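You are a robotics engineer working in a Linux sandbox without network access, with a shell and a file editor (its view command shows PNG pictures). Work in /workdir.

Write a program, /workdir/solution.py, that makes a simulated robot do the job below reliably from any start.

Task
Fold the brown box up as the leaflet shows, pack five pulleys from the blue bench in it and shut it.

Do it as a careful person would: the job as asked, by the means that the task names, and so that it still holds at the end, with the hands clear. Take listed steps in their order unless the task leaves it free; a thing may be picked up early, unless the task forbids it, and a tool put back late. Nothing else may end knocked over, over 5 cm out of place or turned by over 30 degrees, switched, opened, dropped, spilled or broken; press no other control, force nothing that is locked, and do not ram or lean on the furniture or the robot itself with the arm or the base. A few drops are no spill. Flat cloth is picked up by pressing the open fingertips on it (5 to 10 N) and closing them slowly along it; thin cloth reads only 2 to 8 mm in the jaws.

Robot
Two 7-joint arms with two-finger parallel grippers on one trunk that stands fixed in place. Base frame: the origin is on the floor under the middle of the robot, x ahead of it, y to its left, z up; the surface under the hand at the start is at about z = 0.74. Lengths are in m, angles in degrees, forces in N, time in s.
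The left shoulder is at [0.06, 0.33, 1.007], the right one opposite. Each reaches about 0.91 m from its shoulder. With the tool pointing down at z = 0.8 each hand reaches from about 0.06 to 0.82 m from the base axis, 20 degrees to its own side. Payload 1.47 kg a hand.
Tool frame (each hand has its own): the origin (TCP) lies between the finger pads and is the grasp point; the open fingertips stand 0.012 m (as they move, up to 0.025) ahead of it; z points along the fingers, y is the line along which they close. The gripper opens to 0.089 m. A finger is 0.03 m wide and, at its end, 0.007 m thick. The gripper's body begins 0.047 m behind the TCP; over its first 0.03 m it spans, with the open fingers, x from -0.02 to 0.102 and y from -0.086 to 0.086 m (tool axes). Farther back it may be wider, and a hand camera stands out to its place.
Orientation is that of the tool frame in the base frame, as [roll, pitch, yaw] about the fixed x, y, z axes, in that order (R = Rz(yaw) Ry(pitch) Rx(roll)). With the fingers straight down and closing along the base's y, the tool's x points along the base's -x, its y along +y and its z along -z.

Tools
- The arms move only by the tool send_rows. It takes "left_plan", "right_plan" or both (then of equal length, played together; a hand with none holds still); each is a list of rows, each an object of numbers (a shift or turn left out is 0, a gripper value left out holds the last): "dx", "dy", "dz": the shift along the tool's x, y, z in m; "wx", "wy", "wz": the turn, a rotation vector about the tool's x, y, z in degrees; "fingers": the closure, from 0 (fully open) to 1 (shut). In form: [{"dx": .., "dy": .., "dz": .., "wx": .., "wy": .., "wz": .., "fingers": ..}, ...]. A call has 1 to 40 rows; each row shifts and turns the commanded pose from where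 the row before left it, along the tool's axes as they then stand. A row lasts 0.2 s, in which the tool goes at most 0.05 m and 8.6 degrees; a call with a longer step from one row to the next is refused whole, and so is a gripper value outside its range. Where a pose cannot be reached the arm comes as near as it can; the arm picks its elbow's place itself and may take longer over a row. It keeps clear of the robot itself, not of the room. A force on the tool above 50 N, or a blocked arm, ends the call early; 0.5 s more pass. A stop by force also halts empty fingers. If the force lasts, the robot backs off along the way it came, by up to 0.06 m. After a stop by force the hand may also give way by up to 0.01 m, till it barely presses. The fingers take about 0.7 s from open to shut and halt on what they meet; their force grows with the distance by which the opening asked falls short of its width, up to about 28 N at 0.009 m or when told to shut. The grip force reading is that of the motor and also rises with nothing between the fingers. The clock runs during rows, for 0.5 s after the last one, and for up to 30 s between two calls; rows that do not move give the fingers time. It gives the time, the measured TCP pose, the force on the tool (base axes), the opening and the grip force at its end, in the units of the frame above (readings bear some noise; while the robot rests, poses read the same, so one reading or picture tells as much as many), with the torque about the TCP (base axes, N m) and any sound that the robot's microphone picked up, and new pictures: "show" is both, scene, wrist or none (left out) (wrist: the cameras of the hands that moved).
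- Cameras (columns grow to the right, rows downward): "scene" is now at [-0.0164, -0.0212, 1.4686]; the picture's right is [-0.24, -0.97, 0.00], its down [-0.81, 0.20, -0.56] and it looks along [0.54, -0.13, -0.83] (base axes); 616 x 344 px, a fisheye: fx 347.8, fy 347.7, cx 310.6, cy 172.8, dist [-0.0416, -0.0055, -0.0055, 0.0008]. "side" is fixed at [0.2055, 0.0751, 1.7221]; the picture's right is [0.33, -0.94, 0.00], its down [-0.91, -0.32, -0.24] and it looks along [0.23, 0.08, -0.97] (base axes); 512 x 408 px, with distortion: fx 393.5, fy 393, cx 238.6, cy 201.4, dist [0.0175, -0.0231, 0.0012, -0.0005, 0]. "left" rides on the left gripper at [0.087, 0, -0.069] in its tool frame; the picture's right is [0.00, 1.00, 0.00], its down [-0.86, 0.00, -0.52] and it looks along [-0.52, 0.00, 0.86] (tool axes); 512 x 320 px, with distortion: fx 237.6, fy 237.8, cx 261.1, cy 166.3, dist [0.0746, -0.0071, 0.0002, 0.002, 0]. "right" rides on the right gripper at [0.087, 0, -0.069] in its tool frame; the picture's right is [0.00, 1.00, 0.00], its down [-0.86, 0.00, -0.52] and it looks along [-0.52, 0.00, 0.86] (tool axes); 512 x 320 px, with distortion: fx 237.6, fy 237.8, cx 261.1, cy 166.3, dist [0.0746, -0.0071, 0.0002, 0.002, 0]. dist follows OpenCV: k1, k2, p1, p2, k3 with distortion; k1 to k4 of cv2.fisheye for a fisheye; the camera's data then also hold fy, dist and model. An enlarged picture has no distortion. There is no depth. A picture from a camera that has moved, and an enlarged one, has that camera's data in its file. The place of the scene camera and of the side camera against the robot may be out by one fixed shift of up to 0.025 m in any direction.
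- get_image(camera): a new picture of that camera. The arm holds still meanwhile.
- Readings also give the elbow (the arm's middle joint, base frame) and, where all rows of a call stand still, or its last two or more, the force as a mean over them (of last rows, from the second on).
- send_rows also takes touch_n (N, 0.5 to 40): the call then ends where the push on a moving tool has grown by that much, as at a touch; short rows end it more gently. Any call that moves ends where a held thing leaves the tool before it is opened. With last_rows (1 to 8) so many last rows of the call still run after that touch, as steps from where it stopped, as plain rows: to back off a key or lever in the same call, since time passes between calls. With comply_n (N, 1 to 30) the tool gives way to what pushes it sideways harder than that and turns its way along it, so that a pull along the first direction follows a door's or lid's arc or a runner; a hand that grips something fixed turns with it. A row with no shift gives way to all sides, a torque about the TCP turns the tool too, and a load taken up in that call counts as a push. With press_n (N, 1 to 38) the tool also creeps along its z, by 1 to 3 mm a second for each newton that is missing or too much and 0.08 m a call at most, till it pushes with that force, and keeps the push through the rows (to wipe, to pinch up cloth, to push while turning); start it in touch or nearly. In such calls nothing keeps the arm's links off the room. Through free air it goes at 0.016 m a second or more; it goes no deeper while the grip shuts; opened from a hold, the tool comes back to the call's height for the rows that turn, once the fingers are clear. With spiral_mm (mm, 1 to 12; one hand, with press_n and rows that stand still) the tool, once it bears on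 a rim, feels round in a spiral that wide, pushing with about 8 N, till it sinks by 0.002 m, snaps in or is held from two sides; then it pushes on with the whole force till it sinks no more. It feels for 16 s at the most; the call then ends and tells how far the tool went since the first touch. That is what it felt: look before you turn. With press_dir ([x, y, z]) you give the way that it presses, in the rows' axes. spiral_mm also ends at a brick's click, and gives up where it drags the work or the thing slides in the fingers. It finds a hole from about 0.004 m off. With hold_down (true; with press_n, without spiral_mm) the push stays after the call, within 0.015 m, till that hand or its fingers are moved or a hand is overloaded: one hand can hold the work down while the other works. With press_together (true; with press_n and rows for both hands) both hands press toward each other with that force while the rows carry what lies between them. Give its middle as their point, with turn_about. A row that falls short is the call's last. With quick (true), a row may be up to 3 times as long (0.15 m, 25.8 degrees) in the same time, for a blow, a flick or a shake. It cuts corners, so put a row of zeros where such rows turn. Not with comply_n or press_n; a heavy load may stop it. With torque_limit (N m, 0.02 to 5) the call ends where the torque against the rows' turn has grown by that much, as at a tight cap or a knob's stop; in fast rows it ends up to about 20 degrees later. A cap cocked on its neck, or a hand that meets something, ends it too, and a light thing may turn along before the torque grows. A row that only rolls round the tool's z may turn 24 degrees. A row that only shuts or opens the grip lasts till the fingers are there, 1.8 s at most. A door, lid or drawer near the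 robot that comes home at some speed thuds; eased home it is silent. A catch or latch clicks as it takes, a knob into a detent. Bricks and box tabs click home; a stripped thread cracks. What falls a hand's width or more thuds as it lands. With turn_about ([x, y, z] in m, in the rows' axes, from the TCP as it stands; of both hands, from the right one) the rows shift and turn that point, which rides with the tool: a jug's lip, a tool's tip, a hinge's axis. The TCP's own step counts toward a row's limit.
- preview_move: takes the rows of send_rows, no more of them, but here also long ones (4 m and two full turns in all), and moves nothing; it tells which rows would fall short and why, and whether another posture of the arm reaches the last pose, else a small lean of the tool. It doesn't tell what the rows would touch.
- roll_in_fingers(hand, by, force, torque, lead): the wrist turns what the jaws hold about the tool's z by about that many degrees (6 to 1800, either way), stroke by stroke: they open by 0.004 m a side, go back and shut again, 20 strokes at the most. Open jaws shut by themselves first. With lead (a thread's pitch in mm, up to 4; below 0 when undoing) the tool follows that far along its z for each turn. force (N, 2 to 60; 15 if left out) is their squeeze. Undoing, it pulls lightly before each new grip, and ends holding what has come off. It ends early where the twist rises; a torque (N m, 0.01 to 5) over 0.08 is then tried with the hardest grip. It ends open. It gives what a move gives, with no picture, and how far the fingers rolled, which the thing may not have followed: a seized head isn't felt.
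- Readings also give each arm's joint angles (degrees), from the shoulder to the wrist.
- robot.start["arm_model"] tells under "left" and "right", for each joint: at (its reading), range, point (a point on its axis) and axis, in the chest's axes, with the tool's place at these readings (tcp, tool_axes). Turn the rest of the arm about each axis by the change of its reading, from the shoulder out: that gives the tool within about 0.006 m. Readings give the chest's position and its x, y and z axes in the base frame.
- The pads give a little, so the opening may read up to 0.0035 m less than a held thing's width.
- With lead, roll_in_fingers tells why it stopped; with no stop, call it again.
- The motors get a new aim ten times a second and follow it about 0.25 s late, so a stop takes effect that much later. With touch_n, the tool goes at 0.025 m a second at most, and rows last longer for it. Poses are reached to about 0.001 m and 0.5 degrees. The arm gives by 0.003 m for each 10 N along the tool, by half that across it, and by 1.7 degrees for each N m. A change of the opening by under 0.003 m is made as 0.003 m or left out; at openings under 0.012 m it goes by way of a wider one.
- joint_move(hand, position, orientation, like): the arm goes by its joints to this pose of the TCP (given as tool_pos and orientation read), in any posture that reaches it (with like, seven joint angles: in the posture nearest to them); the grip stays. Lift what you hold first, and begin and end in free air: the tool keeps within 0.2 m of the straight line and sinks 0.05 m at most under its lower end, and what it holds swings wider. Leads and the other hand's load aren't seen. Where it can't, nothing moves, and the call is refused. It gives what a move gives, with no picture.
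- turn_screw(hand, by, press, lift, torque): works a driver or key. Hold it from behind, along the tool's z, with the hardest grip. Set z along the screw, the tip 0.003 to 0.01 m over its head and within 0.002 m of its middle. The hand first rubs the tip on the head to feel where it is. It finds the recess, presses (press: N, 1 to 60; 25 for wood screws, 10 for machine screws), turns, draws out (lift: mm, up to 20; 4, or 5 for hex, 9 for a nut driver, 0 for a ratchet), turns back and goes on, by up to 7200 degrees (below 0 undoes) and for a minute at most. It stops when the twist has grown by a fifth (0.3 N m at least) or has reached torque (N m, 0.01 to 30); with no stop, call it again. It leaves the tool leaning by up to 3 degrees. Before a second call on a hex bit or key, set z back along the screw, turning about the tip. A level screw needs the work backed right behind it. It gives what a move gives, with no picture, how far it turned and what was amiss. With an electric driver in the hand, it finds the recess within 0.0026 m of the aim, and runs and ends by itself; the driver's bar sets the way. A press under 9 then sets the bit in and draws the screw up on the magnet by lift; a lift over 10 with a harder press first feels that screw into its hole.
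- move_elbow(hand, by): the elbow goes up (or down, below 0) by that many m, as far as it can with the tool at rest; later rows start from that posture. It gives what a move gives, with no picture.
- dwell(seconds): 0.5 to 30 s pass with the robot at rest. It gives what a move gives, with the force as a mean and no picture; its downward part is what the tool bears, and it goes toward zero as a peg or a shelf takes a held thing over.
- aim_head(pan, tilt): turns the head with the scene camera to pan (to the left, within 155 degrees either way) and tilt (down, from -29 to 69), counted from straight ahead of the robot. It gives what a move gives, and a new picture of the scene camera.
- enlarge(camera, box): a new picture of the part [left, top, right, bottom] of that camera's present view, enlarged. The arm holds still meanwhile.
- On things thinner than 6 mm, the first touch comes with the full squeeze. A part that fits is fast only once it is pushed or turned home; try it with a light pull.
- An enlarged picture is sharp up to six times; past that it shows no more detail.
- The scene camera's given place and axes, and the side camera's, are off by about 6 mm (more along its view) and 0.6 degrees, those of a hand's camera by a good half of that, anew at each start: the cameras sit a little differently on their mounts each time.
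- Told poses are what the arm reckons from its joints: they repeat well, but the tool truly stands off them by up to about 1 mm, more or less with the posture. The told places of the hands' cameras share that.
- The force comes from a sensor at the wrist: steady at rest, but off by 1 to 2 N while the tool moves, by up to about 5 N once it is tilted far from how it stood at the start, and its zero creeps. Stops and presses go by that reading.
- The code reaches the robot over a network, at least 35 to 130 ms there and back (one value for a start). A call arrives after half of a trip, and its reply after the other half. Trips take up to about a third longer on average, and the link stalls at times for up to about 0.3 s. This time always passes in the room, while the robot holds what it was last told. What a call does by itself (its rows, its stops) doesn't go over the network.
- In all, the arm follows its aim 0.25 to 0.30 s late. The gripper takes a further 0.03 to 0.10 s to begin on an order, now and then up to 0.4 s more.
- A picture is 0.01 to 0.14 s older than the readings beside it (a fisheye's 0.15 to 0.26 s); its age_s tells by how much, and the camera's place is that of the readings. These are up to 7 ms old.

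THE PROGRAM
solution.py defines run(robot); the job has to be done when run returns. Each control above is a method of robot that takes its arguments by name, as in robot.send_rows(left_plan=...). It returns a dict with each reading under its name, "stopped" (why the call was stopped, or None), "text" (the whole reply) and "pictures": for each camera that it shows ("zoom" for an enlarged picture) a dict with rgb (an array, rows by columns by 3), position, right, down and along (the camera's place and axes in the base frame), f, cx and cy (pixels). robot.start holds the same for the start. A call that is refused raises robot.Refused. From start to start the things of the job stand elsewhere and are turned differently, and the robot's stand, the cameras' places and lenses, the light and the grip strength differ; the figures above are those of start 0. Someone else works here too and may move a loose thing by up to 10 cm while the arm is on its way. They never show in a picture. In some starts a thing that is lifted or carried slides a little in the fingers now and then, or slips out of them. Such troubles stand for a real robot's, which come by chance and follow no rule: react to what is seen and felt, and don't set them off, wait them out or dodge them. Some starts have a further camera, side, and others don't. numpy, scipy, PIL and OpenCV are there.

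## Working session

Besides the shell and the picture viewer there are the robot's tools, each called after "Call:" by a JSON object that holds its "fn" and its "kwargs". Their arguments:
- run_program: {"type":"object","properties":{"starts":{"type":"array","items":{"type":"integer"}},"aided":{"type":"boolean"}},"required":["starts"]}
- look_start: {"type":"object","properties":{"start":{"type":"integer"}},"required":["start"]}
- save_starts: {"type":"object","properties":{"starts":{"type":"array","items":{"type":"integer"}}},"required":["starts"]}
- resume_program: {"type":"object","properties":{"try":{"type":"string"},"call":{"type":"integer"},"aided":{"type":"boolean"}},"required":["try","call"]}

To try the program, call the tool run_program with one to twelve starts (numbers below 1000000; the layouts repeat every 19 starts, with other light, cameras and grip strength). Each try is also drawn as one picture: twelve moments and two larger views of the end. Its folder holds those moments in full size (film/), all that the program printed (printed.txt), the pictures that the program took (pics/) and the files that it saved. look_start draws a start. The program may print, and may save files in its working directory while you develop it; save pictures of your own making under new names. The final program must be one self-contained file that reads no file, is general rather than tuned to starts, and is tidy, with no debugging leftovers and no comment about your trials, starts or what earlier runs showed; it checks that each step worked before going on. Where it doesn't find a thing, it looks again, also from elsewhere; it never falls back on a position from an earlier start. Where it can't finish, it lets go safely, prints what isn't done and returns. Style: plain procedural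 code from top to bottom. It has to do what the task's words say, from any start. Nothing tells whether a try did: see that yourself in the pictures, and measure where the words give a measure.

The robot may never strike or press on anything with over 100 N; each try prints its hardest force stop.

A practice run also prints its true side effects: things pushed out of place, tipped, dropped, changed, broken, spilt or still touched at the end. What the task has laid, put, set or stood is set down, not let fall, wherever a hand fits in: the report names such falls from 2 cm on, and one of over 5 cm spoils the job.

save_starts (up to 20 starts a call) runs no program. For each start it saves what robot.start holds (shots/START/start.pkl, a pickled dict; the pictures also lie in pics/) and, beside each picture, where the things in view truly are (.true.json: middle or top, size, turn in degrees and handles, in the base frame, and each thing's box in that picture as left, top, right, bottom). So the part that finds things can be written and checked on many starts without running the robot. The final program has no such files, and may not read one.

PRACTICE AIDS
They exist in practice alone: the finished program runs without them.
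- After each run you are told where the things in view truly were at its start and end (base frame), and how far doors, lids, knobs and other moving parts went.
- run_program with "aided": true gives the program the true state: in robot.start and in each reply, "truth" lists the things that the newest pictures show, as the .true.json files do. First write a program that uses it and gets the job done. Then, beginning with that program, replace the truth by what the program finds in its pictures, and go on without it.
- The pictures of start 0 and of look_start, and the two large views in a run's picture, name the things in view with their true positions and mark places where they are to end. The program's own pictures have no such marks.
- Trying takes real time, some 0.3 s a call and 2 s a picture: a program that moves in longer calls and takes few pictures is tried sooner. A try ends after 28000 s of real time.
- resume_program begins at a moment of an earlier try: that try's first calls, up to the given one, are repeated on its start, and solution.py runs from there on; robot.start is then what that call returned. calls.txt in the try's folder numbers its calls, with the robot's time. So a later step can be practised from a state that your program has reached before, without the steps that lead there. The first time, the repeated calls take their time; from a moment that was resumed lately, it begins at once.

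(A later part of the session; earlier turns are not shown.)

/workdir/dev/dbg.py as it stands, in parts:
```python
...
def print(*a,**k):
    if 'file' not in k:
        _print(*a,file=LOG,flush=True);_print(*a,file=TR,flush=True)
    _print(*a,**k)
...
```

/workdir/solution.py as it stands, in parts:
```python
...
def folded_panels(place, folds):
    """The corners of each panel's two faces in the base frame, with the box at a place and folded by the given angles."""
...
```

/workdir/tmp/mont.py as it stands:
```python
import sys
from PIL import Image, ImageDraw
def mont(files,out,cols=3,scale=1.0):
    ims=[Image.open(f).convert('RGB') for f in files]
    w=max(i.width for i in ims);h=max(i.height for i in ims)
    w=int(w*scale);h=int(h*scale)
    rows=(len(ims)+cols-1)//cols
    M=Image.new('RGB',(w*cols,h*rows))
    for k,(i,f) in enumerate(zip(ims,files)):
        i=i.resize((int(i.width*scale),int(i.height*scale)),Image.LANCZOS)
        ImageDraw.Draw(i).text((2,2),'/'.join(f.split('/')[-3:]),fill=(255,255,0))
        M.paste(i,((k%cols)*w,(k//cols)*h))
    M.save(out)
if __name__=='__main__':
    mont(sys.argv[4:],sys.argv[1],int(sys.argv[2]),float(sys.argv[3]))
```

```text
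truly, at the start (base frame, m): brown box middle [0.593, 0.267, 0.741], turned 22.0 degrees; pulley middle [0.455, -0.042, 0.749], turned 13.0 degrees; brown box inside top [0.593, 0.269, 0.743], turned 22.0 degrees; pulley middle [0.549, -0.019, 0.749], turned -35.0 degrees; pulley middle [0.474, -0.149, 0.749], turned -44.0 degrees; pulley middle [0.633, -0.019, 0.749], turned -7.0 degrees; pulley middle [0.47, 0.067, 0.749], turned -88.0 degrees; brown box left side middle [0.486, 0.224, 0.741], turned to 0.0 degrees (shut 90.0, open 0.0); brown box left back ear middle [0.441, 0.336, 0.741], turned to 0.0 degrees (shut 90.0, open 0.0); brown box left front ear middle [0.531, 0.11, 0.741], turned to -0.0 degrees (shut 90.0, open 0.0); brown box back wall middle [0.548, 0.379, 0.741], turned to -0.0 degrees (shut 90.0, open 0.0); brown box left lid wing middle [0.406, 0.45, 0.741], turned to 0.0 degrees (shut 90.0, open 0.0); brown box front wall middle [0.638, 0.155, 0.741], turned to -0.0 degrees (shut 90.0, open 0.0); brown box wall top middle [0.648, 0.129, 0.741], turned to -0.0 degrees (shut 90.0, open 0.0); brown box lid middle [0.506, 0.486, 0.741], turned to 0.0 degrees (shut 90.0, open 0.0); brown box inner wall middle [0.658, 0.104, 0.741], turned to 0.0 degrees (shut 90.0, open 0.0)
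truly, at the end (base frame, m): brown box middle [0.505, 0.125, 0.741], turned 1.0 degrees; pulley middle [0.505, 0.128, 0.752], turned -68.0 degrees; brown box inside top [0.505, 0.127, 0.743], turned 1.0 degrees; pulley middle [0.457, 0.17, 0.752], turned -74.0 degrees; pulley middle [0.553, 0.088, 0.752], turned 14.0 degrees; pulley middle [0.457, 0.086, 0.752], turned 15.0 degrees; pulley middle [0.553, 0.171, 0.752], turned -44.0 degrees; brown box wall top middle [0.507, 0.032, 0.79], turned to 90.4 degrees (shut 90.0, open 0.0); brown box right front ear middle [0.569, 0.033, 0.766], turned to 89.6 degrees (shut 90.0, open 0.0); brown box front wall middle [0.507, 0.028, 0.766], turned to 89.4 degrees (shut 90.0, open 0.0); brown box lid flap middle [0.507, 0.04, 0.769], turned to 86.7 degrees (shut 90.0, open 0.0); brown box inner wall middle [0.507, 0.035, 0.766], turned to 88.8 degrees (shut 90.0, open 0.0); brown box right back ear middle [0.568, 0.22, 0.766], turned to 89.4 degrees (shut 90.0, open 0.0); brown box back wall middle [0.504, 0.223, 0.766], turned to 87.4 degrees (shut 90.0, open 0.0); brown box left front ear middle [0.445, 0.031, 0.766], turned to 89.6 degrees (shut 90.0, open 0.0); brown box left back ear middle [0.439, 0.217, 0.765], turned to 89.4 degrees (shut 90.0, open 0.0)
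truly, parts that move: brown box left side turns from 90 (shut) to 0 (open) degrees: 0 at the start, 0 to 147.4 on the way, 90 at the end; brown box left back ear turns from 90 (shut) to 0 (open) degrees: 0 at the start, -30.1 to 153.7 on the way, 89.4 at the end; brown box left front ear turns from 90 (shut) to 0 (open) degrees: -0 at the start, -30.2 to 154.8 on the way, 89.6 at the end; brown box back wall turns from 90 (shut) to 0 (open) degrees: -0 at the start, -0 to 90.5 on the way, 87.4 at the end; brown box left lid wing turns from 90 (shut) to 0 (open) degrees: 0 at the start, -0.1 to 159.8 on the way, 93.9 at the end; brown box front wall turns from 90 (shut) to 0 (open) degrees: -0 at the start, -0.1 to 90.6 on the way, 89.4 at the end; brown box wall top turns from 90 (shut) to 0 (open) degrees: -0 at the start, -0 to 97.2 on the way, 90.4 at the end; brown box lid turns from 90 (shut) to 0 (open) degrees: 0 at the start, -3.5 to 84.6 on the way, 84.6 at the end
The box is folded, packed and shut.

start 114: the program ran to its end; ended at 908 s after 479 calls; force stops 0; side effects: none; picture: runs/073_start114/film.png
truly, at the start (base frame, m): brown box middle [0.485, 0.202, 0.741], turned 1.0 degrees; pulley middle [0.38, -0.144, 0.749], turned -88.0 degrees; brown box inside top [0.485, 0.203, 0.743], turned 1.0 degrees; pulley middle [0.361, -0.007, 0.749], turned -87.0 degrees; pulley middle [0.502, -0.148, 0.749], turned -13.0 degrees; pulley middle [0.45, -0.025, 0.749], turned -40.0 degrees; pulley middle [0.542, -0.062, 0.749], turned 5.0 degrees; brown box left side middle [0.369, 0.2, 0.741], turned to 0.0 degrees (shut 90.0, open 0.0); brown box left front ear middle [0.371, 0.078, 0.741], turned to -0.0 degrees (shut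 90.0, open 0.0); brown box front wall middle [0.486, 0.081, 0.741], turned to -0.0 degrees (shut 90.0, open 0.0); brown box wall top middle [0.487, 0.053, 0.741], turned to -0.0 degrees (shut 90.0, open 0.0); brown box left back ear middle [0.368, 0.32, 0.741], turned to 0.0 degrees (shut 90.0, open 0.0); brown box back wall middle [0.483, 0.322, 0.741], turned to -0.0 degrees (shut 90.0, open 0.0); brown box inner wall middle [0.487, 0.026, 0.741], turned to 0.0 degrees (shut 90.0, open 0.0); brown box right side middle [0.6, 0.203, 0.741], turned to 0.0 degrees (shut 90.0, open 0.0); brown box right front ear middle [0.602, 0.081, 0.741], turned to -0.0 degrees (shut 90.0, open 0.0)
truly, at the end (base frame, m): brown box middle [0.402, 0.118, 0.741], turned 1.0 degrees; pulley middle [0.402, 0.123, 0.752], turned -80.0 degrees; brown box inside top [0.402, 0.12, 0.743], turned 1.0 degrees; pulley middle [0.45, 0.165, 0.752], turned -81.0 degrees; pulley middle [0.357, 0.08, 0.752], turned 6.0 degrees; pulley middle [0.355, 0.163, 0.752], turned -87.0 degrees; pulley middle [0.45, 0.082, 0.752], turned 9.0 degrees; brown box wall top middle [0.404, 0.024, 0.789], turned to 93.8 degrees (shut 90.0, open 0.0); brown box right front ear middle [0.466, 0.025, 0.766], turned to 89.6 degrees (shut 90.0, open 0.0); brown box right back ear middle [0.465, 0.212, 0.766], turned to 89.4 degrees (shut 90.0, open 0.0); brown box front wall middle [0.404, 0.021, 0.766], turned to 89.4 degrees (shut 90.0, open 0.0); brown box lid flap middle [0.404, 0.033, 0.769], turned to 86.6 degrees (shut 90.0, open 0.0); brown box inner wall middle [0.404, 0.028, 0.765], turned to 85.4 degrees (shut 90.0, open 0.0); brown box back wall middle [0.401, 0.216, 0.766], turned to 87.4 degrees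 (shut 90.0, open 0.0); brown box left front ear middle [0.342, 0.023, 0.765], turned to 89.6 degrees (shut 90.0, open 0.0); brown box lid middle [0.402, 0.125, 0.789], turned to 93.0 degrees (shut 90.0, open 0.0)
truly, parts that move: brown box left side turns from 90 (shut) to 0 (open) degrees: 0 at the start, 0 to 148.1 on the way, 90.1 at the end; brown box left front ear turns from 90 (shut) to 0 (open) degrees: -0 at the start, -33.5 to 157 on the way, 89.6 at the end; brown box front wall turns from 90 (shut) to 0 (open) degrees: -0 at the start, -0.1 to 90.6 on the way, 89.4 at the end; brown box wall top turns from 90 (shut) to 0 (open) degrees: -0 at the start, -0 to 97.1 on the way, 93.8 at the end; brown box left back ear turns from 90 (shut) to 0 (open) degrees: 0 at the start, -33.4 to 153 on the way, 89.4 at the end; brown box back wall turns from 90 (shut) to 0 (open) degrees: -0 at the start, -0 to 90.5 on the way, 87.4 at the end; brown box inner wall turns from 90 (shut) to 0 (open) degrees: 0 at the start, 0 to 107.3 on the way, 85.4 at the end; brown box right side turns from 90 (shut) to 0 (open) degrees: 0 at the start, -0.1 to 146.7 on the way, 89.6 at the end
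The box is folded, packed and shut.

start 115: the program ran to its end; ended at 952 s after 494 calls; force stops 0; side effects: none; picture: runs/073_start115/film.png
truly, at the start (base frame, m): brown box middle [0.443, 0.195, 0.741], turned -20.0 degrees; pulley middle [0.318, -0.03, 0.749], turned -91.0 degrees; brown box inside top [0.444, 0.196, 0.743], turned -20.0 degrees; pulley middle [0.444, -0.073, 0.749], turned -38.0 degrees; pulley middle [0.35, -0.138, 0.749], turned -98.0 degrees; pulley middle [0.517, -0.19, 0.749], turned -2.0 degrees; pulley middle [0.526, -0.076, 0.749], turned -10.0 degrees; brown box left side middle [0.334, 0.235, 0.741], turned to 0.0 degrees (shut 90.0, open 0.0); brown box front wall middle [0.401, 0.081, 0.741], turned to -0.0 degrees (shut 90.0, open 0.0); brown box back wall middle [0.485, 0.308, 0.741], turned to -0.0 degrees (shut 90.0, open 0.0); brown box right side middle [0.551, 0.155, 0.741], turned to 0.0 degrees (shut 90.0, open 0.0); brown box left back ear middle [0.376, 0.347, 0.741], turned to 0.0 degrees (shut 90.0, open 0.0); brown box left front ear middle [0.292, 0.12, 0.741], turned to -0.0 degrees (shut 90.0, open 0.0); brown box wall top middle [0.392, 0.056, 0.741], turned to -0.0 degrees (shut 90.0, open 0.0); brown box inner wall middle [0.382, 0.03, 0.741], turned to 0.0 degrees (shut 90.0, open 0.0); brown box right back ear middle [0.593, 0.268, 0.741], turned to 0.0 degrees (shut 90.0, open 0.0)
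truly, at the end (base frame, m): brown box middle [0.403, 0.122, 0.741], turned 1.0 degrees; pulley middle [0.355, 0.169, 0.752], turned -131.0 degrees; brown box inside top [0.403, 0.124, 0.743], turned 1.0 degrees; pulley middle [0.403, 0.127, 0.752], turned -116.0 degrees; pulley middle [0.356, 0.085, 0.752], turned -49.0 degrees; pulley middle [0.451, 0.169, 0.752], turned -97.0 degrees; pulley middle [0.453, 0.086, 0.752], turned -4.0 degrees; brown box wall top middle [0.404, 0.029, 0.789], turned to 94.0 degrees (shut 90.0, open 0.0); brown box right front ear middle [0.466, 0.03, 0.766], turned to 89.6 degrees (shut 90.0, open 0.0); brown box front wall middle [0.404, 0.026, 0.766], turned to 89.4 degrees (shut 90.0, open 0.0); brown box right back ear middle [0.466, 0.217, 0.766], turned to 89.4 degrees (shut 90.0, open 0.0); brown box lid flap middle [0.404, 0.037, 0.769], turned to 86.7 degrees (shut 90.0, open 0.0); brown box inner wall middle [0.404, 0.033, 0.765], turned to 85.2 degrees (shut 90.0, open 0.0); brown box back wall middle [0.402, 0.22, 0.766], turned to 87.4 degrees (shut 90.0, open 0.0); brown box left front ear middle [0.342, 0.028, 0.765], turned to 89.6 degrees (shut 90.0, open 0.0); brown box lid middle [0.403, 0.13, 0.789], turned to 92.9 degrees (shut 90.0, open 0.0)
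truly, parts that move: brown box left side turns from 90 (shut) to 0 (open) degrees: 0 at the start, 0 to 147.7 on the way, 90.1 at the end; brown box front wall turns from 90 (shut) to 0 (open) degrees: -0 at the start, -0.1 to 90.6 on the way, 89.4 at the end; brown box back wall turns from 90 (shut) to 0 (open) degrees: -0 at the start, -0 to 90.5 on the way, 87.4 at the end; brown box right side turns from 90 (shut) to 0 (open) degrees: 0 at the start, -0.1 to 146.2 on the way, 89.7 at the end; brown box left back ear turns from 90 (shut) to 0 (open) degrees: 0 at the start, -31.8 to 153.3 on the way, 89.4 at the end; brown box left front ear turns from 90 (shut) to 0 (open) degrees: -0 at the start, -31.9 to 156.6 on the way, 89.6 at the end; brown box wall top turns from 90 (shut) to 0 (open) degrees: -0 at the start, -0 to 97.3 on the way, 94 at the end; brown box inner wall turns from 90 (shut) to 0 (open) degrees: 0 at the start, 0 to 106.7 on the way, 85.2 at the end
The box is folded, packed and shut.

start 116: the program ran to its end; ended at 897 s after 474 calls; force stops 0; side effects: none; picture: runs/073_start116/film.png
truly, at the start (base frame, m): brown box middle [0.5, 0.101, 0.742], turned 27.0 degrees; pulley middle [0.379, -0.123, 0.749], turned -23.0 degrees; brown box inside top [0.499, 0.102, 0.743], turned 27.0 degrees; pulley middle [0.417, -0.206, 0.749], turned 17.0 degrees; pulley middle [0.293, -0.195, 0.749], turned -74.0 degrees; pulley middle [0.319, -0.034, 0.749], turned -79.0 degrees; pulley middle [0.505, -0.21, 0.749], turned -13.0 degrees; brown box left side middle [0.396, 0.049, 0.742], turned to -0.0 degrees (shut 90.0, open 0.0); brown box back wall middle [0.446, 0.209, 0.741], turned to 0.0 degrees (shut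 90.0, open 0.0); brown box left back ear middle [0.343, 0.156, 0.741], turned to 0.0 degrees (shut 90.0, open 0.0); brown box right side middle [0.603, 0.152, 0.742], turned to 0.0 degrees (shut 90.0, open 0.0); brown box front wall middle [0.554, -0.007, 0.742], turned to -0.0 degrees (shut 90.0, open 0.0); brown box right back ear middle [0.549, 0.26, 0.741], turned to 0.0 degrees (shut 90.0, open 0.0); brown box left front ear middle [0.451, -0.061, 0.742], turned to -0.0 degrees (shut 90.0, open 0.0); brown box wall top middle [0.566, -0.032, 0.742], turned to 0.0 degrees (shut 90.0, open 0.0); brown box lid middle [0.394, 0.312, 0.741], turned to 0.0 degrees (shut 90.0, open 0.0)
truly, at the end (base frame, m): brown box middle [0.35, 0.118, 0.741], turned 1.0 degrees; pulley middle [0.351, 0.121, 0.752], turned -76.0 degrees; brown box inside top [0.35, 0.119, 0.743], turned 1.0 degrees; pulley middle [0.399, 0.164, 0.752], turned -2.0 degrees; pulley middle [0.301, 0.163, 0.752], turned -74.0 degrees; pulley middle [0.4, 0.081, 0.752], turned 17.0 degrees; pulley middle [0.304, 0.081, 0.752], turned -14.0 degrees; brown box wall top middle [0.351, 0.024, 0.789], turned to 94.0 degrees (shut 90.0, open 0.0); brown box right front ear middle [0.413, 0.025, 0.766], turned to 89.6 degrees (shut 90.0, open 0.0); brown box front wall middle [0.351, 0.021, 0.766], turned to 89.4 degrees (shut 90.0, open 0.0); brown box lid flap middle [0.351, 0.032, 0.769], turned to 86.8 degrees (shut 90.0, open 0.0); brown box inner wall middle [0.351, 0.028, 0.765], turned to 85.1 degrees (shut 90.0, open 0.0); brown box back wall middle [0.349, 0.215, 0.766], turned to 87.4 degrees (shut 90.0, open 0.0); brown box left front ear middle [0.289, 0.024, 0.765], turned to 89.6 degrees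 (shut 90.0, open 0.0); brown box lid middle [0.35, 0.125, 0.789], turned to 92.8 degrees (shut 90.0, open 0.0); brown box left back ear middle [0.284, 0.21, 0.765], turned to 89.4 degrees (shut 90.0, open 0.0)
truly, parts that move: brown box left side turns from 90 (shut) to 0 (open) degrees: -0 at the start, -0 to 152.1 on the way, 90.2 at the end; brown box back wall turns from 90 (shut) to 0 (open) degrees: 0 at the start, 0 to 90.5 on the way, 87.4 at the end; brown box left back ear turns from 90 (shut) to 0 (open) degrees: 0 at the start, -49.3 to 152.8 on the way, 89.4 at the end; brown box right side turns from 90 (shut) to 0 (open) degrees: 0 at the start, -0.1 to 146.7 on the way, 89.7 at the end; brown box front wall turns from 90 (shut) to 0 (open) degrees: -0 at the start, -0.1 to 90.6 on the way, 89.4 at the end; brown box right back ear turns from 90 (shut) to 0 (open) degrees: 0 at the start, -27.9 to 150 on the way, 89.4 at the end; brown box left front ear turns from 90 (shut) to 0 (open) degrees: -0 at the start, -49.4 to 153.7 on the way, 89.6 at the end; brown box wall top turns from 90 (shut) to 0 (open) degrees: 0 at the start, 0 to 97.4 on the way, 94 at the end
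The box is folded, packed and shut.

start 129: the program ran to its end; ended at 924 s after 478 calls; force stops 0; side effects: none; picture: runs/073_start129/film.png
truly, at the start (base frame, m): brown box middle [0.499, 0.232, 0.741], turned 9.0 degrees; pulley middle [0.574, -0.179, 0.749], turned 5.0 degrees; brown box inside top [0.498, 0.234, 0.743], turned 9.0 degrees; pulley middle [0.397, -0.041, 0.749], turned -61.0 degrees; pulley middle [0.489, -0.052, 0.749], turned -31.0 degrees; pulley middle [0.39, -0.18, 0.749], turned -68.0 degrees; pulley middle [0.63, -0.016, 0.749], turned 20.0 degrees; brown box front wall middle [0.517, 0.113, 0.741], turned to -0.0 degrees (shut 90.0, open 0.0); brown box left front ear middle [0.403, 0.093, 0.741], turned to -0.0 degrees (shut 90.0, open 0.0); brown box left side middle [0.384, 0.214, 0.741], turned to 0.0 degrees (shut 90.0, open 0.0); brown box wall top middle [0.521, 0.086, 0.741], turned to -0.0 degrees (shut 90.0, open 0.0); brown box inner wall middle [0.525, 0.059, 0.741], turned to 0.0 degrees (shut 90.0, open 0.0); brown box right front ear middle [0.631, 0.128, 0.741], turned to -0.0 degrees (shut 90.0, open 0.0); brown box right side middle [0.613, 0.25, 0.741], turned to 0.0 degrees (shut 90.0, open 0.0); brown box back wall middle [0.48, 0.351, 0.741], turned to -0.0 degrees (shut 90.0, open 0.0); brown box left back ear middle [0.366, 0.333, 0.741], turned to 0.0 degrees (shut 90.0, open 0.0)
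truly, at the end (base frame, m): brown box middle [0.451, 0.125, 0.741], turned 1.0 degrees; pulley middle [0.45, 0.129, 0.752], turned 19.0 degrees; brown box inside top [0.451, 0.126, 0.743], turned 1.0 degrees; pulley middle [0.497, 0.172, 0.752], turned -1.0 degrees; pulley middle [0.402, 0.087, 0.752], turned -12.0 degrees; pulley middle [0.402, 0.17, 0.752], turned 6.0 degrees; pulley middle [0.5, 0.088, 0.752], turned -68.0 degrees; brown box wall top middle [0.453, 0.031, 0.789], turned to 91.9 degrees (shut 90.0, open 0.0); brown box right back ear middle [0.514, 0.219, 0.766], turned to 89.4 degrees (shut 90.0, open 0.0); brown box front wall middle [0.453, 0.028, 0.766], turned to 89.4 degrees (shut 90.0, open 0.0); brown box lid flap middle [0.452, 0.039, 0.768], turned to 86.6 degrees (shut 90.0, open 0.0); brown box inner wall middle [0.453, 0.035, 0.766], turned to 87.3 degrees (shut 90.0, open 0.0); brown box back wall middle [0.449, 0.222, 0.766], turned to 87.4 degrees (shut 90.0, open 0.0); brown box left front ear middle [0.39, 0.03, 0.766], turned to 89.6 degrees (shut 90.0, open 0.0); brown box left back ear middle [0.385, 0.217, 0.765], turned to 89.4 degrees (shut 90.0, open 0.0); brown box lid middle [0.451, 0.132, 0.789], turned to 93.0 degrees (shut 90.0, open 0.0)
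truly, parts that move: brown box front wall turns from 90 (shut) to 0 (open) degrees: -0 at the start, -0.1 to 90.6 on the way, 89.4 at the end; brown box left front ear turns from 90 (shut) to 0 (open) degrees: -0 at the start, -34.8 to 156.2 on the way, 89.6 at the end; brown box left side turns from 90 (shut) to 0 (open) degrees: 0 at the start, 0 to 148.4 on the way, 90 at the end; brown box wall top turns from 90 (shut) to 0 (open) degrees: -0 at the start, -0 to 97.4 on the way, 91.9 at the end; brown box inner wall turns from 90 (shut) to 0 (open) degrees: 0 at the start, 0 to 107.7 on the way, 87.3 at the end; brown box right front ear turns from 90 (shut) to 0 (open) degrees: -0 at the start, -25.9 to 151.1 on the way, 89.6 at the end; brown box right side turns from 90 (shut) to 0 (open) degrees: 0 at the start, -0.1 to 145.5 on the way, 89.4 at the end; brown box back wall turns from 90 (shut) to 0 (open) degrees: -0 at the start, -0 to 90.5 on the way, 87.4 at the end
The box is folded, packed and shut.

start 130: the program ran to its end; ended at 916 s after 494 calls; force stops 0; side effects: none; picture: runs/073_start130/film.png
truly, at the start (base frame, m): brown box middle [0.386, 0.248, 0.741], turned 10.0 degrees; pulley middle [0.542, 0.047, 0.749], turned -10.0 degrees; brown box inside top [0.385, 0.25, 0.743], turned 10.0 degrees; pulley middle [0.486, -0.115, 0.749], turned -36.0 degrees; pulley middle [0.275, -0.011, 0.749], turned -90.0 degrees; pulley middle [0.308, -0.155, 0.749], turned -40.0 degrees; pulley middle [0.359, -0.017, 0.749], turned -53.0 degrees; leaflet middle [0.676, 0.398, 0.873], turned -90.0 degrees; brown box right back ear middle [0.478, 0.388, 0.741], turned to 0.0 degrees (shut 90.0, open 0.0); brown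 box right side middle [0.5, 0.269, 0.741], turned to 0.0 degrees (shut 90.0, open 0.0); brown box back wall middle [0.364, 0.367, 0.741], turned to -0.0 degrees (shut 90.0, open 0.0); brown box right lid wing middle [0.446, 0.503, 0.741], turned to 0.0 degrees (shut 90.0, open 0.0); brown box lid middle [0.343, 0.481, 0.741], turned to 0.0 degrees (shut 90.0, open 0.0); brown box right front ear middle [0.522, 0.149, 0.741], turned to -0.0 degrees (shut 90.0, open 0.0); brown box inner wall middle [0.418, 0.076, 0.741], turned to 0.0 degrees (shut 90.0, open 0.0); brown box wall top middle [0.413, 0.103, 0.741], turned to -0.0 degrees (shut 90.0, open 0.0)
truly, at the end (base frame, m): brown box middle [0.353, 0.119, 0.741], turned 1.0 degrees; pulley middle [0.352, 0.122, 0.752], turned -11.0 degrees; brown box inside top [0.353, 0.12, 0.743], turned 1.0 degrees; pulley middle [0.4, 0.166, 0.752], turned -10.0 degrees; pulley middle [0.306, 0.081, 0.752], turned -34.0 degrees; pulley middle [0.305, 0.164, 0.752], turned -35.0 degrees; pulley middle [0.4, 0.082, 0.752], turned -40.0 degrees; brown box wall top middle [0.354, 0.025, 0.789], turned to 91.4 degrees (shut 90.0, open 0.0); brown box right front ear middle [0.416, 0.026, 0.766], turned to 89.6 degrees (shut 90.0, open 0.0); brown box front wall middle [0.354, 0.022, 0.766], turned to 89.4 degrees (shut 90.0, open 0.0); brown box right back ear middle [0.417, 0.213, 0.766], turned to 89.4 degrees (shut 90.0, open 0.0); brown box lid flap middle [0.354, 0.033, 0.768], turned to 86.6 degrees (shut 90.0, open 0.0); brown box inner wall middle [0.354, 0.029, 0.766], turned to 87.8 degrees (shut 90.0, open 0.0); brown box back wall middle [0.352, 0.216, 0.766], turned to 87.4 degrees (shut 90.0, open 0.0); brown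 box left front ear middle [0.291, 0.025, 0.765], turned to 89.6 degrees (shut 90.0, open 0.0); leaflet middle [0.676, 0.398, 0.873], turned -90.0 degrees
truly, parts that move: brown box right back ear turns from 90 (shut) to 0 (open) degrees: 0 at the start, -27.7 to 152.3 on the way, 89.4 at the end; brown box right side turns from 90 (shut) to 0 (open) degrees: 0 at the start, -0.1 to 146.1 on the way, 89.4 at the end; brown box back wall turns from 90 (shut) to 0 (open) degrees: -0 at the start, -0 to 90.5 on the way, 87.4 at the end; brown box right lid wing turns from 90 (shut) to 0 (open) degrees: 0 at the start, 0 to 159.2 on the way, 93.8 at the end; brown box lid turns from 90 (shut) to 0 (open) degrees: 0 at the start, -2.1 to 84.9 on the way, 84.9 at the end; brown box right front ear turns from 90 (shut) to 0 (open) degrees: -0 at the start, -27.7 to 155.9 on the way, 89.6 at the end; brown box inner wall turns from 90 (shut) to 0 (open) degrees: 0 at the start, 0 to 107.9 on the way, 87.8 at the end; brown box wall top turns from 90 (shut) to 0 (open) degrees: -0 at the start, -0 to 97.2 on the way, 91.4 at the end
The box is folded, packed and shut.

start 131: the program ran to its end; ended at 949 s after 498 calls; force stops 0; side effects: none; picture: runs/073_start131/film.png
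truly, at the start (base frame, m): brown box middle [0.577, 0.324, 0.741], turned -21.0 degrees; pulley middle [0.452, -0.003, 0.749], turned -64.0 degrees; brown box inside top [0.578, 0.326, 0.743], turned -21.0 degrees; pulley middle [0.551, -0.141, 0.749], turned 21.0 degrees; pulley middle [0.462, 0.094, 0.749], turned -57.0 degrees; pulley middle [0.423, -0.085, 0.749], turned -65.0 degrees; pulley middle [0.549, 0.025, 0.749], turned 17.0 degrees; brown box left side middle [0.469, 0.366, 0.741], turned to 0.0 degrees (shut 90.0, open 0.0); brown box left back ear middle [0.514, 0.478, 0.741], turned to 0.0 degrees (shut 90.0, open 0.0); brown box left front ear middle [0.425, 0.252, 0.741], turned to -0.0 degrees (shut 90.0, open 0.0); brown box back wall middle [0.621, 0.436, 0.741], turned to -0.0 degrees (shut 90.0, open 0.0); brown box front wall middle [0.533, 0.212, 0.741], turned to -0.0 degrees (shut 90.0, open 0.0); brown box wall top middle [0.523, 0.186, 0.741], turned to -0.0 degrees (shut 90.0, open 0.0); brown box inner wall middle [0.513, 0.161, 0.741], turned to 0.0 degrees (shut 90.0, open 0.0); brown box left lid wing middle [0.566, 0.586, 0.741], turned to 0.0 degrees (shut 90.0, open 0.0); brown box right side middle [0.685, 0.282, 0.741], turned to 0.0 degrees (shut 90.0, open 0.0)
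truly, at the end (base frame, m): brown box middle [0.504, 0.124, 0.741], turned 0.0 degrees; pulley middle [0.454, 0.17, 0.752], turned -115.0 degrees; brown box inside top [0.504, 0.125, 0.743], turned 0.0 degrees; pulley middle [0.551, 0.085, 0.752], turned 16.0 degrees; pulley middle [0.454, 0.085, 0.752], turned -62.0 degrees; pulley middle [0.502, 0.129, 0.752], turned -44.0 degrees; pulley middle [0.551, 0.171, 0.752], turned 18.0 degrees; brown box wall top middle [0.504, 0.03, 0.789], turned to 93.6 degrees (shut 90.0, open 0.0); brown box right front ear middle [0.567, 0.031, 0.766], turned to 89.6 degrees (shut 90.0, open 0.0); brown box front wall middle [0.504, 0.027, 0.766], turned to 89.4 degrees (shut 90.0, open 0.0); brown box lid flap middle [0.504, 0.038, 0.768], turned to 86.5 degrees (shut 90.0, open 0.0); brown box inner wall middle [0.504, 0.034, 0.765], turned to 85.5 degrees (shut 90.0, open 0.0); brown box right back ear middle [0.567, 0.218, 0.766], turned to 89.4 degrees (shut 90.0, open 0.0); brown box back wall middle [0.503, 0.221, 0.766], turned to 87.4 degrees (shut 90.0, open 0.0); brown box left front ear middle [0.442, 0.03, 0.765], turned to 89.6 degrees (shut 90.0, open 0.0); brown box lid middle [0.504, 0.131, 0.789], turned to 93.1 degrees (shut 90.0, open 0.0)
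truly, parts that move: brown box left side turns from 90 (shut) to 0 (open) degrees: 0 at the start, 0 to 147 on the way, 90.2 at the end; brown box left back ear turns from 90 (shut) to 0 (open) degrees: 0 at the start, -28.9 to 151.1 on the way, 89.4 at the end; brown box left front ear turns from 90 (shut) to 0 (open) degrees: -0 at the start, -28.9 to 152.3 on the way, 89.6 at the end; brown box back wall turns from 90 (shut) to 0 (open) degrees: -0 at the start, -0 to 90.5 on the way, 87.4 at the end; brown box front wall turns from 90 (shut) to 0 (open) degrees: -0 at the start, -0.1 to 90.6 on the way, 89.4 at the end; brown box wall top turns from 90 (shut) to 0 (open) degrees: -0 at the start, -0 to 97.4 on the way, 93.6 at the end; brown box inner wall turns from 90 (shut) to 0 (open) degrees: 0 at the start, 0 to 107.6 on the way, 85.5 at the end; brown box left lid wing turns from 90 (shut) to 0 (open) degrees: 0 at the start, 0 to 159.1 on the way, 93.8 at the end
The box is folded, packed and shut.

start 132: the program ran to its end; ended at 951 s after 509 calls; force stops 0; side effects: none; picture: runs/073_start132/film.png
truly, at the start (base frame, m): brown box middle [0.593, 0.267, 0.741], turned 22.0 degrees; pulley middle [0.455, -0.042, 0.749], turned 13.0 degrees; brown box inside top [0.592, 0.269, 0.743], turned 22.0 degrees; pulley middle [0.549, -0.019, 0.749], turned -35.0 degrees; pulley middle [0.474, -0.149, 0.749], turned -44.0 degrees; pulley middle [0.633, -0.019, 0.749], turned -7.0 degrees; pulley middle [0.47, 0.067, 0.749], turned -88.0 degrees; brown box left side middle [0.486, 0.224, 0.741], turned to 0.0 degrees (shut 90.0, open 0.0); brown box left back ear middle [0.441, 0.336, 0.741], turned to 0.0 degrees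 (shut 90.0, open 0.0); brown box back wall middle [0.548, 0.379, 0.741], turned to -0.0 degrees (shut 90.0, open 0.0); brown box left front ear middle [0.531, 0.111, 0.741], turned to -0.0 degrees (shut 90.0, open 0.0); brown box left lid wing middle [0.406, 0.45, 0.741], turned to 0.0 degrees (shut 90.0, open 0.0); brown box front wall middle [0.638, 0.155, 0.741], turned to -0.0 degrees (shut 90.0, open 0.0); brown box wall top middle [0.648, 0.13, 0.741], turned to -0.0 degrees (shut 90.0, open 0.0); brown box lid middle [0.505, 0.487, 0.741], turned to 0.0 degrees (shut 90.0, open 0.0); brown box right side middle [0.701, 0.31, 0.741], turned to 0.0 degrees (shut 90.0, open 0.0)
truly, at the end (base frame, m): brown box middle [0.502, 0.121, 0.741], turned 1.0 degrees; pulley middle [0.502, 0.126, 0.752], turned -128.0 degrees; brown box inside top [0.502, 0.123, 0.743], turned 1.0 degrees; pulley middle [0.453, 0.166, 0.752], turned 12.0 degrees; pulley middle [0.456, 0.083, 0.752], turned -7.0 degrees; pulley middle [0.551, 0.085, 0.752], turned 15.0 degrees; pulley middle [0.551, 0.167, 0.752], turned -44.0 degrees; brown box wall top middle [0.504, 0.027, 0.789], turned to 90.8 degrees (shut 90.0, open 0.0); brown box right front ear middle [0.567, 0.029, 0.766], turned to 89.6 degrees (shut 90.0, open 0.0); brown box front wall middle [0.504, 0.024, 0.766], turned to 89.4 degrees (shut 90.0, open 0.0); brown box lid flap middle [0.504, 0.036, 0.768], turned to 86.6 degrees (shut 90.0, open 0.0); brown box inner wall middle [0.504, 0.031, 0.766], turned to 88.4 degrees (shut 90.0, open 0.0); brown box right back ear middle [0.565, 0.216, 0.766], turned to 89.4 degrees (shut 90.0, open 0.0); brown box back wall middle [0.5, 0.219, 0.766], turned to 87.4 degrees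 (shut 90.0, open 0.0); brown box left front ear middle [0.442, 0.026, 0.765], turned to 89.6 degrees (shut 90.0, open 0.0); brown box left back ear middle [0.436, 0.213, 0.765], turned to 89.4 degrees (shut 90.0, open 0.0)
truly, parts that move: brown box left side turns from 90 (shut) to 0 (open) degrees: 0 at the start, 0 to 147.3 on the way, 90.3 at the end; brown box left back ear turns from 90 (shut) to 0 (open) degrees: 0 at the start, -29.9 to 153.3 on the way, 89.4 at the end; brown box back wall turns from 90 (shut) to 0 (open) degrees: -0 at the start, -0 to 90.5 on the way, 87.4 at the end; brown box left front ear turns from 90 (shut) to 0 (open) degrees: -0 at the start, -30 to 153.5 on the way, 89.6 at the end; brown box left lid wing turns from 90 (shut) to 0 (open) degrees: 0 at the start, 0 to 162.5 on the way, 95.4 at the end; brown box front wall turns from 90 (shut) to 0 (open) degrees: -0 at the start, -0.1 to 90.6 on the way, 89.4 at the end; brown box wall top turns from 90 (shut) to 0 (open) degrees: -0 at the start, -0 to 97.2 on the way, 90.8 at the end; brown box lid turns from 90 (shut) to 0 (open) degrees: 0 at the start, -3.3 to 85.3 on the way, 85.3 at the end
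The box is folded, packed and shut.

start 133: the program ran to its end; ended at 952 s after 496 calls; force stops 0; side effects: none; picture: runs/073_start133/film.png
truly, at the start (base frame, m): brown box middle [0.485, 0.202, 0.741], turned 1.0 degrees; pulley middle [0.38, -0.144, 0.749], turned -88.0 degrees; brown box inside top [0.485, 0.203, 0.743], turned 1.0 degrees; pulley middle [0.361, -0.007, 0.749], turned -87.0 degrees; pulley middle [0.502, -0.148, 0.749], turned -13.0 degrees; pulley middle [0.45, -0.025, 0.749], turned -40.0 degrees; pulley middle [0.542, -0.062, 0.749], turned 5.0 degrees; brown box left side middle [0.369, 0.2, 0.741], turned to 0.0 degrees (shut 90.0, open 0.0); brown box left back ear middle [0.368, 0.32, 0.741], turned to 0.0 degrees (shut 90.0, open 0.0); brown box inner wall middle [0.487, 0.026, 0.741], turned to 0.0 degrees (shut 90.0, open 0.0); brown box back wall middle [0.483, 0.322, 0.741], turned to -0.0 degrees (shut 90.0, open 0.0); brown box wall top middle [0.487, 0.053, 0.741], turned to -0.0 degrees (shut 90.0, open 0.0); brown box left front ear middle [0.371, 0.078, 0.741], turned to -0.0 degrees (shut 90.0, open 0.0); brown box front wall middle [0.486, 0.081, 0.741], turned to -0.0 degrees (shut 90.0, open 0.0); brown box left lid wing middle [0.376, 0.44, 0.741], turned to 0.0 degrees (shut 90.0, open 0.0); brown box right side middle [0.6, 0.203, 0.741], turned to 0.0 degrees (shut 90.0, open 0.0)
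truly, at the end (base frame, m): brown box middle [0.401, 0.119, 0.741], turned 1.0 degrees; pulley middle [0.4, 0.124, 0.752], turned -86.0 degrees; brown box inside top [0.401, 0.121, 0.743], turned 1.0 degrees; pulley middle [0.447, 0.166, 0.752], turned -80.0 degrees; pulley middle [0.351, 0.082, 0.752], turned 7.0 degrees; pulley middle [0.352, 0.165, 0.752], turned -87.0 degrees; pulley middle [0.449, 0.083, 0.752], turned -13.0 degrees; brown box wall top middle [0.403, 0.026, 0.789], turned to 93.5 degrees (shut 90.0, open 0.0); brown box right front ear middle [0.465, 0.027, 0.766], turned to 89.6 degrees (shut 90.0, open 0.0); brown box front wall middle [0.403, 0.022, 0.766], turned to 89.4 degrees (shut 90.0, open 0.0); brown box right back ear middle [0.465, 0.214, 0.766], turned to 89.4 degrees (shut 90.0, open 0.0); brown box lid flap middle [0.403, 0.034, 0.769], turned to 86.7 degrees (shut 90.0, open 0.0); brown box inner wall middle [0.403, 0.029, 0.765], turned to 85.7 degrees (shut 90.0, open 0.0); brown box back wall middle [0.4, 0.217, 0.766], turned to 87.4 degrees (shut 90.0, open 0.0); brown box left front ear middle [0.341, 0.025, 0.766], turned to 89.6 degrees (shut 90.0, open 0.0); brown box lid middle [0.401, 0.126, 0.789], turned to 92.9 degrees (shut 90.0, open 0.0)
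truly, parts that move: brown box left side turns from 90 (shut) to 0 (open) degrees: 0 at the start, 0 to 147 on the way, 90 at the end; brown box left back ear turns from 90 (shut) to 0 (open) degrees: 0 at the start, -28.9 to 153.7 on the way, 89.4 at the end; brown box inner wall turns from 90 (shut) to 0 (open) degrees: 0 at the start, 0 to 107.7 on the way, 85.7 at the end; brown box back wall turns from 90 (shut) to 0 (open) degrees: -0 at the start, -0 to 90.5 on the way, 87.4 at the end; brown box wall top turns from 90 (shut) to 0 (open) degrees: -0 at the start, -0 to 97.3 on the way, 93.5 at the end; brown box left front ear turns from 90 (shut) to 0 (open) degrees: -0 at the start, -29 to 153.9 on the way, 89.6 at the end; brown box front wall turns from 90 (shut) to 0 (open) degrees: -0 at the start, -0.1 to 90.6 on the way, 89.4 at the end; brown box left lid wing turns from 90 (shut) to 0 (open) degrees: 0 at the start, 0 to 159.3 on the way, 93.8 at the end
The box is folded, packed and shut.
```

```bash
cd /workdir && cmp solution.py runs/073_start133/solution.py && cmp solution.py runs/072_start98/solution.py && echo same file && cat runs/073_start*/printed.txt | sort | uniq -c && python - <<'E'
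import sys; sys.path.insert(0,'.'); sys.dont_write_bytecode=True
import numpy as np, solution as s
i=list(s.PANELS).index('flap')
for lid in (84.6,85.3,90,92.8,93.3):
    f=s.folded_panels((0,0,0),{'back wall':87.4,'lid':lid,'flap':86.6})[i]
    print('lid',lid,'-> flap middle z',round(f.reshape(-1,3).mean(0)[2],4))
E
python tmp/mont.py tmp/end073.png 4 0.75 $(for s in 110 111 112 113 114 115 116 129 130 131 132 133; do ls runs/073_start$s/pics/*_right.png | tail -1; done)
python tmp/mont.py tmp/end073b.png 2 1.2 $(for s in 113 130 132 131; do ls runs/073_start$s/pics/*_scene.png | tail -1; done)
```

```text
same file
     12 The box is folded, packed and shut.
lid 84.6 -> flap middle z 0.7953
lid 85.3 -> flap middle z 0.7931
lid 90 -> flap middle z 0.7779
lid 92.8 -> flap middle z 0.7688
lid 93.3 -> flap middle z 0.7672
```

View /workdir/tmp/end073.png

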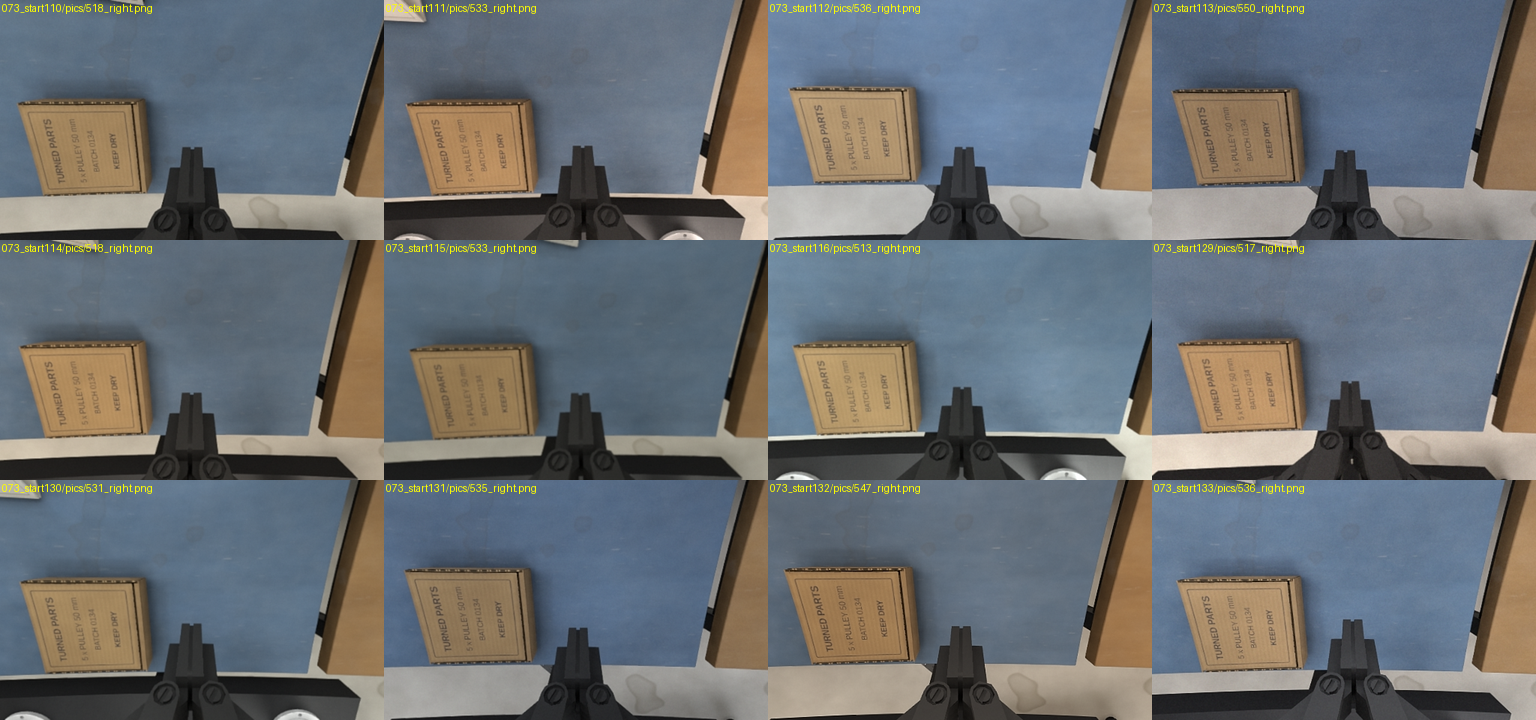

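View /workdir/tmp/end073b.png

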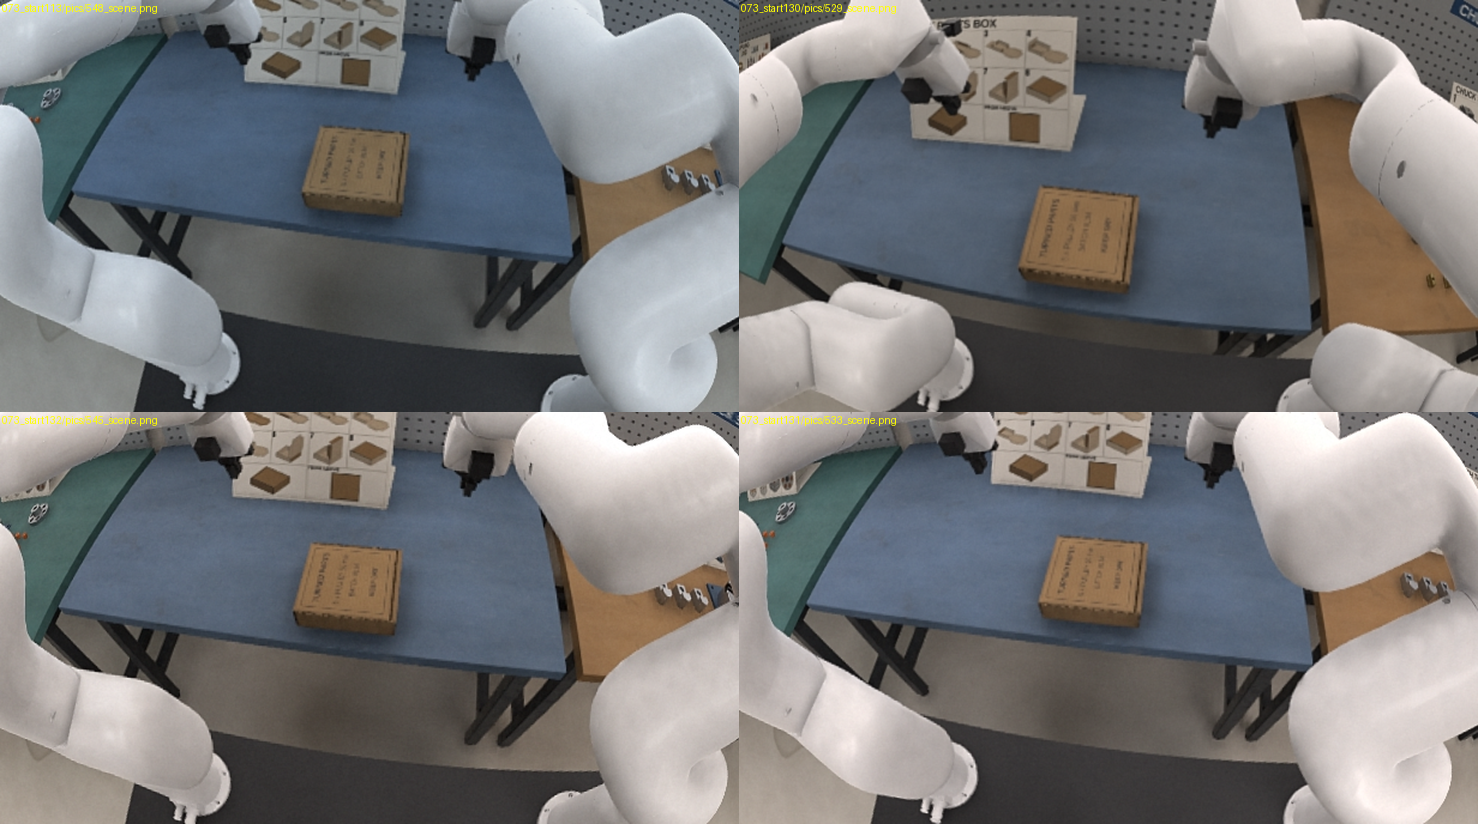

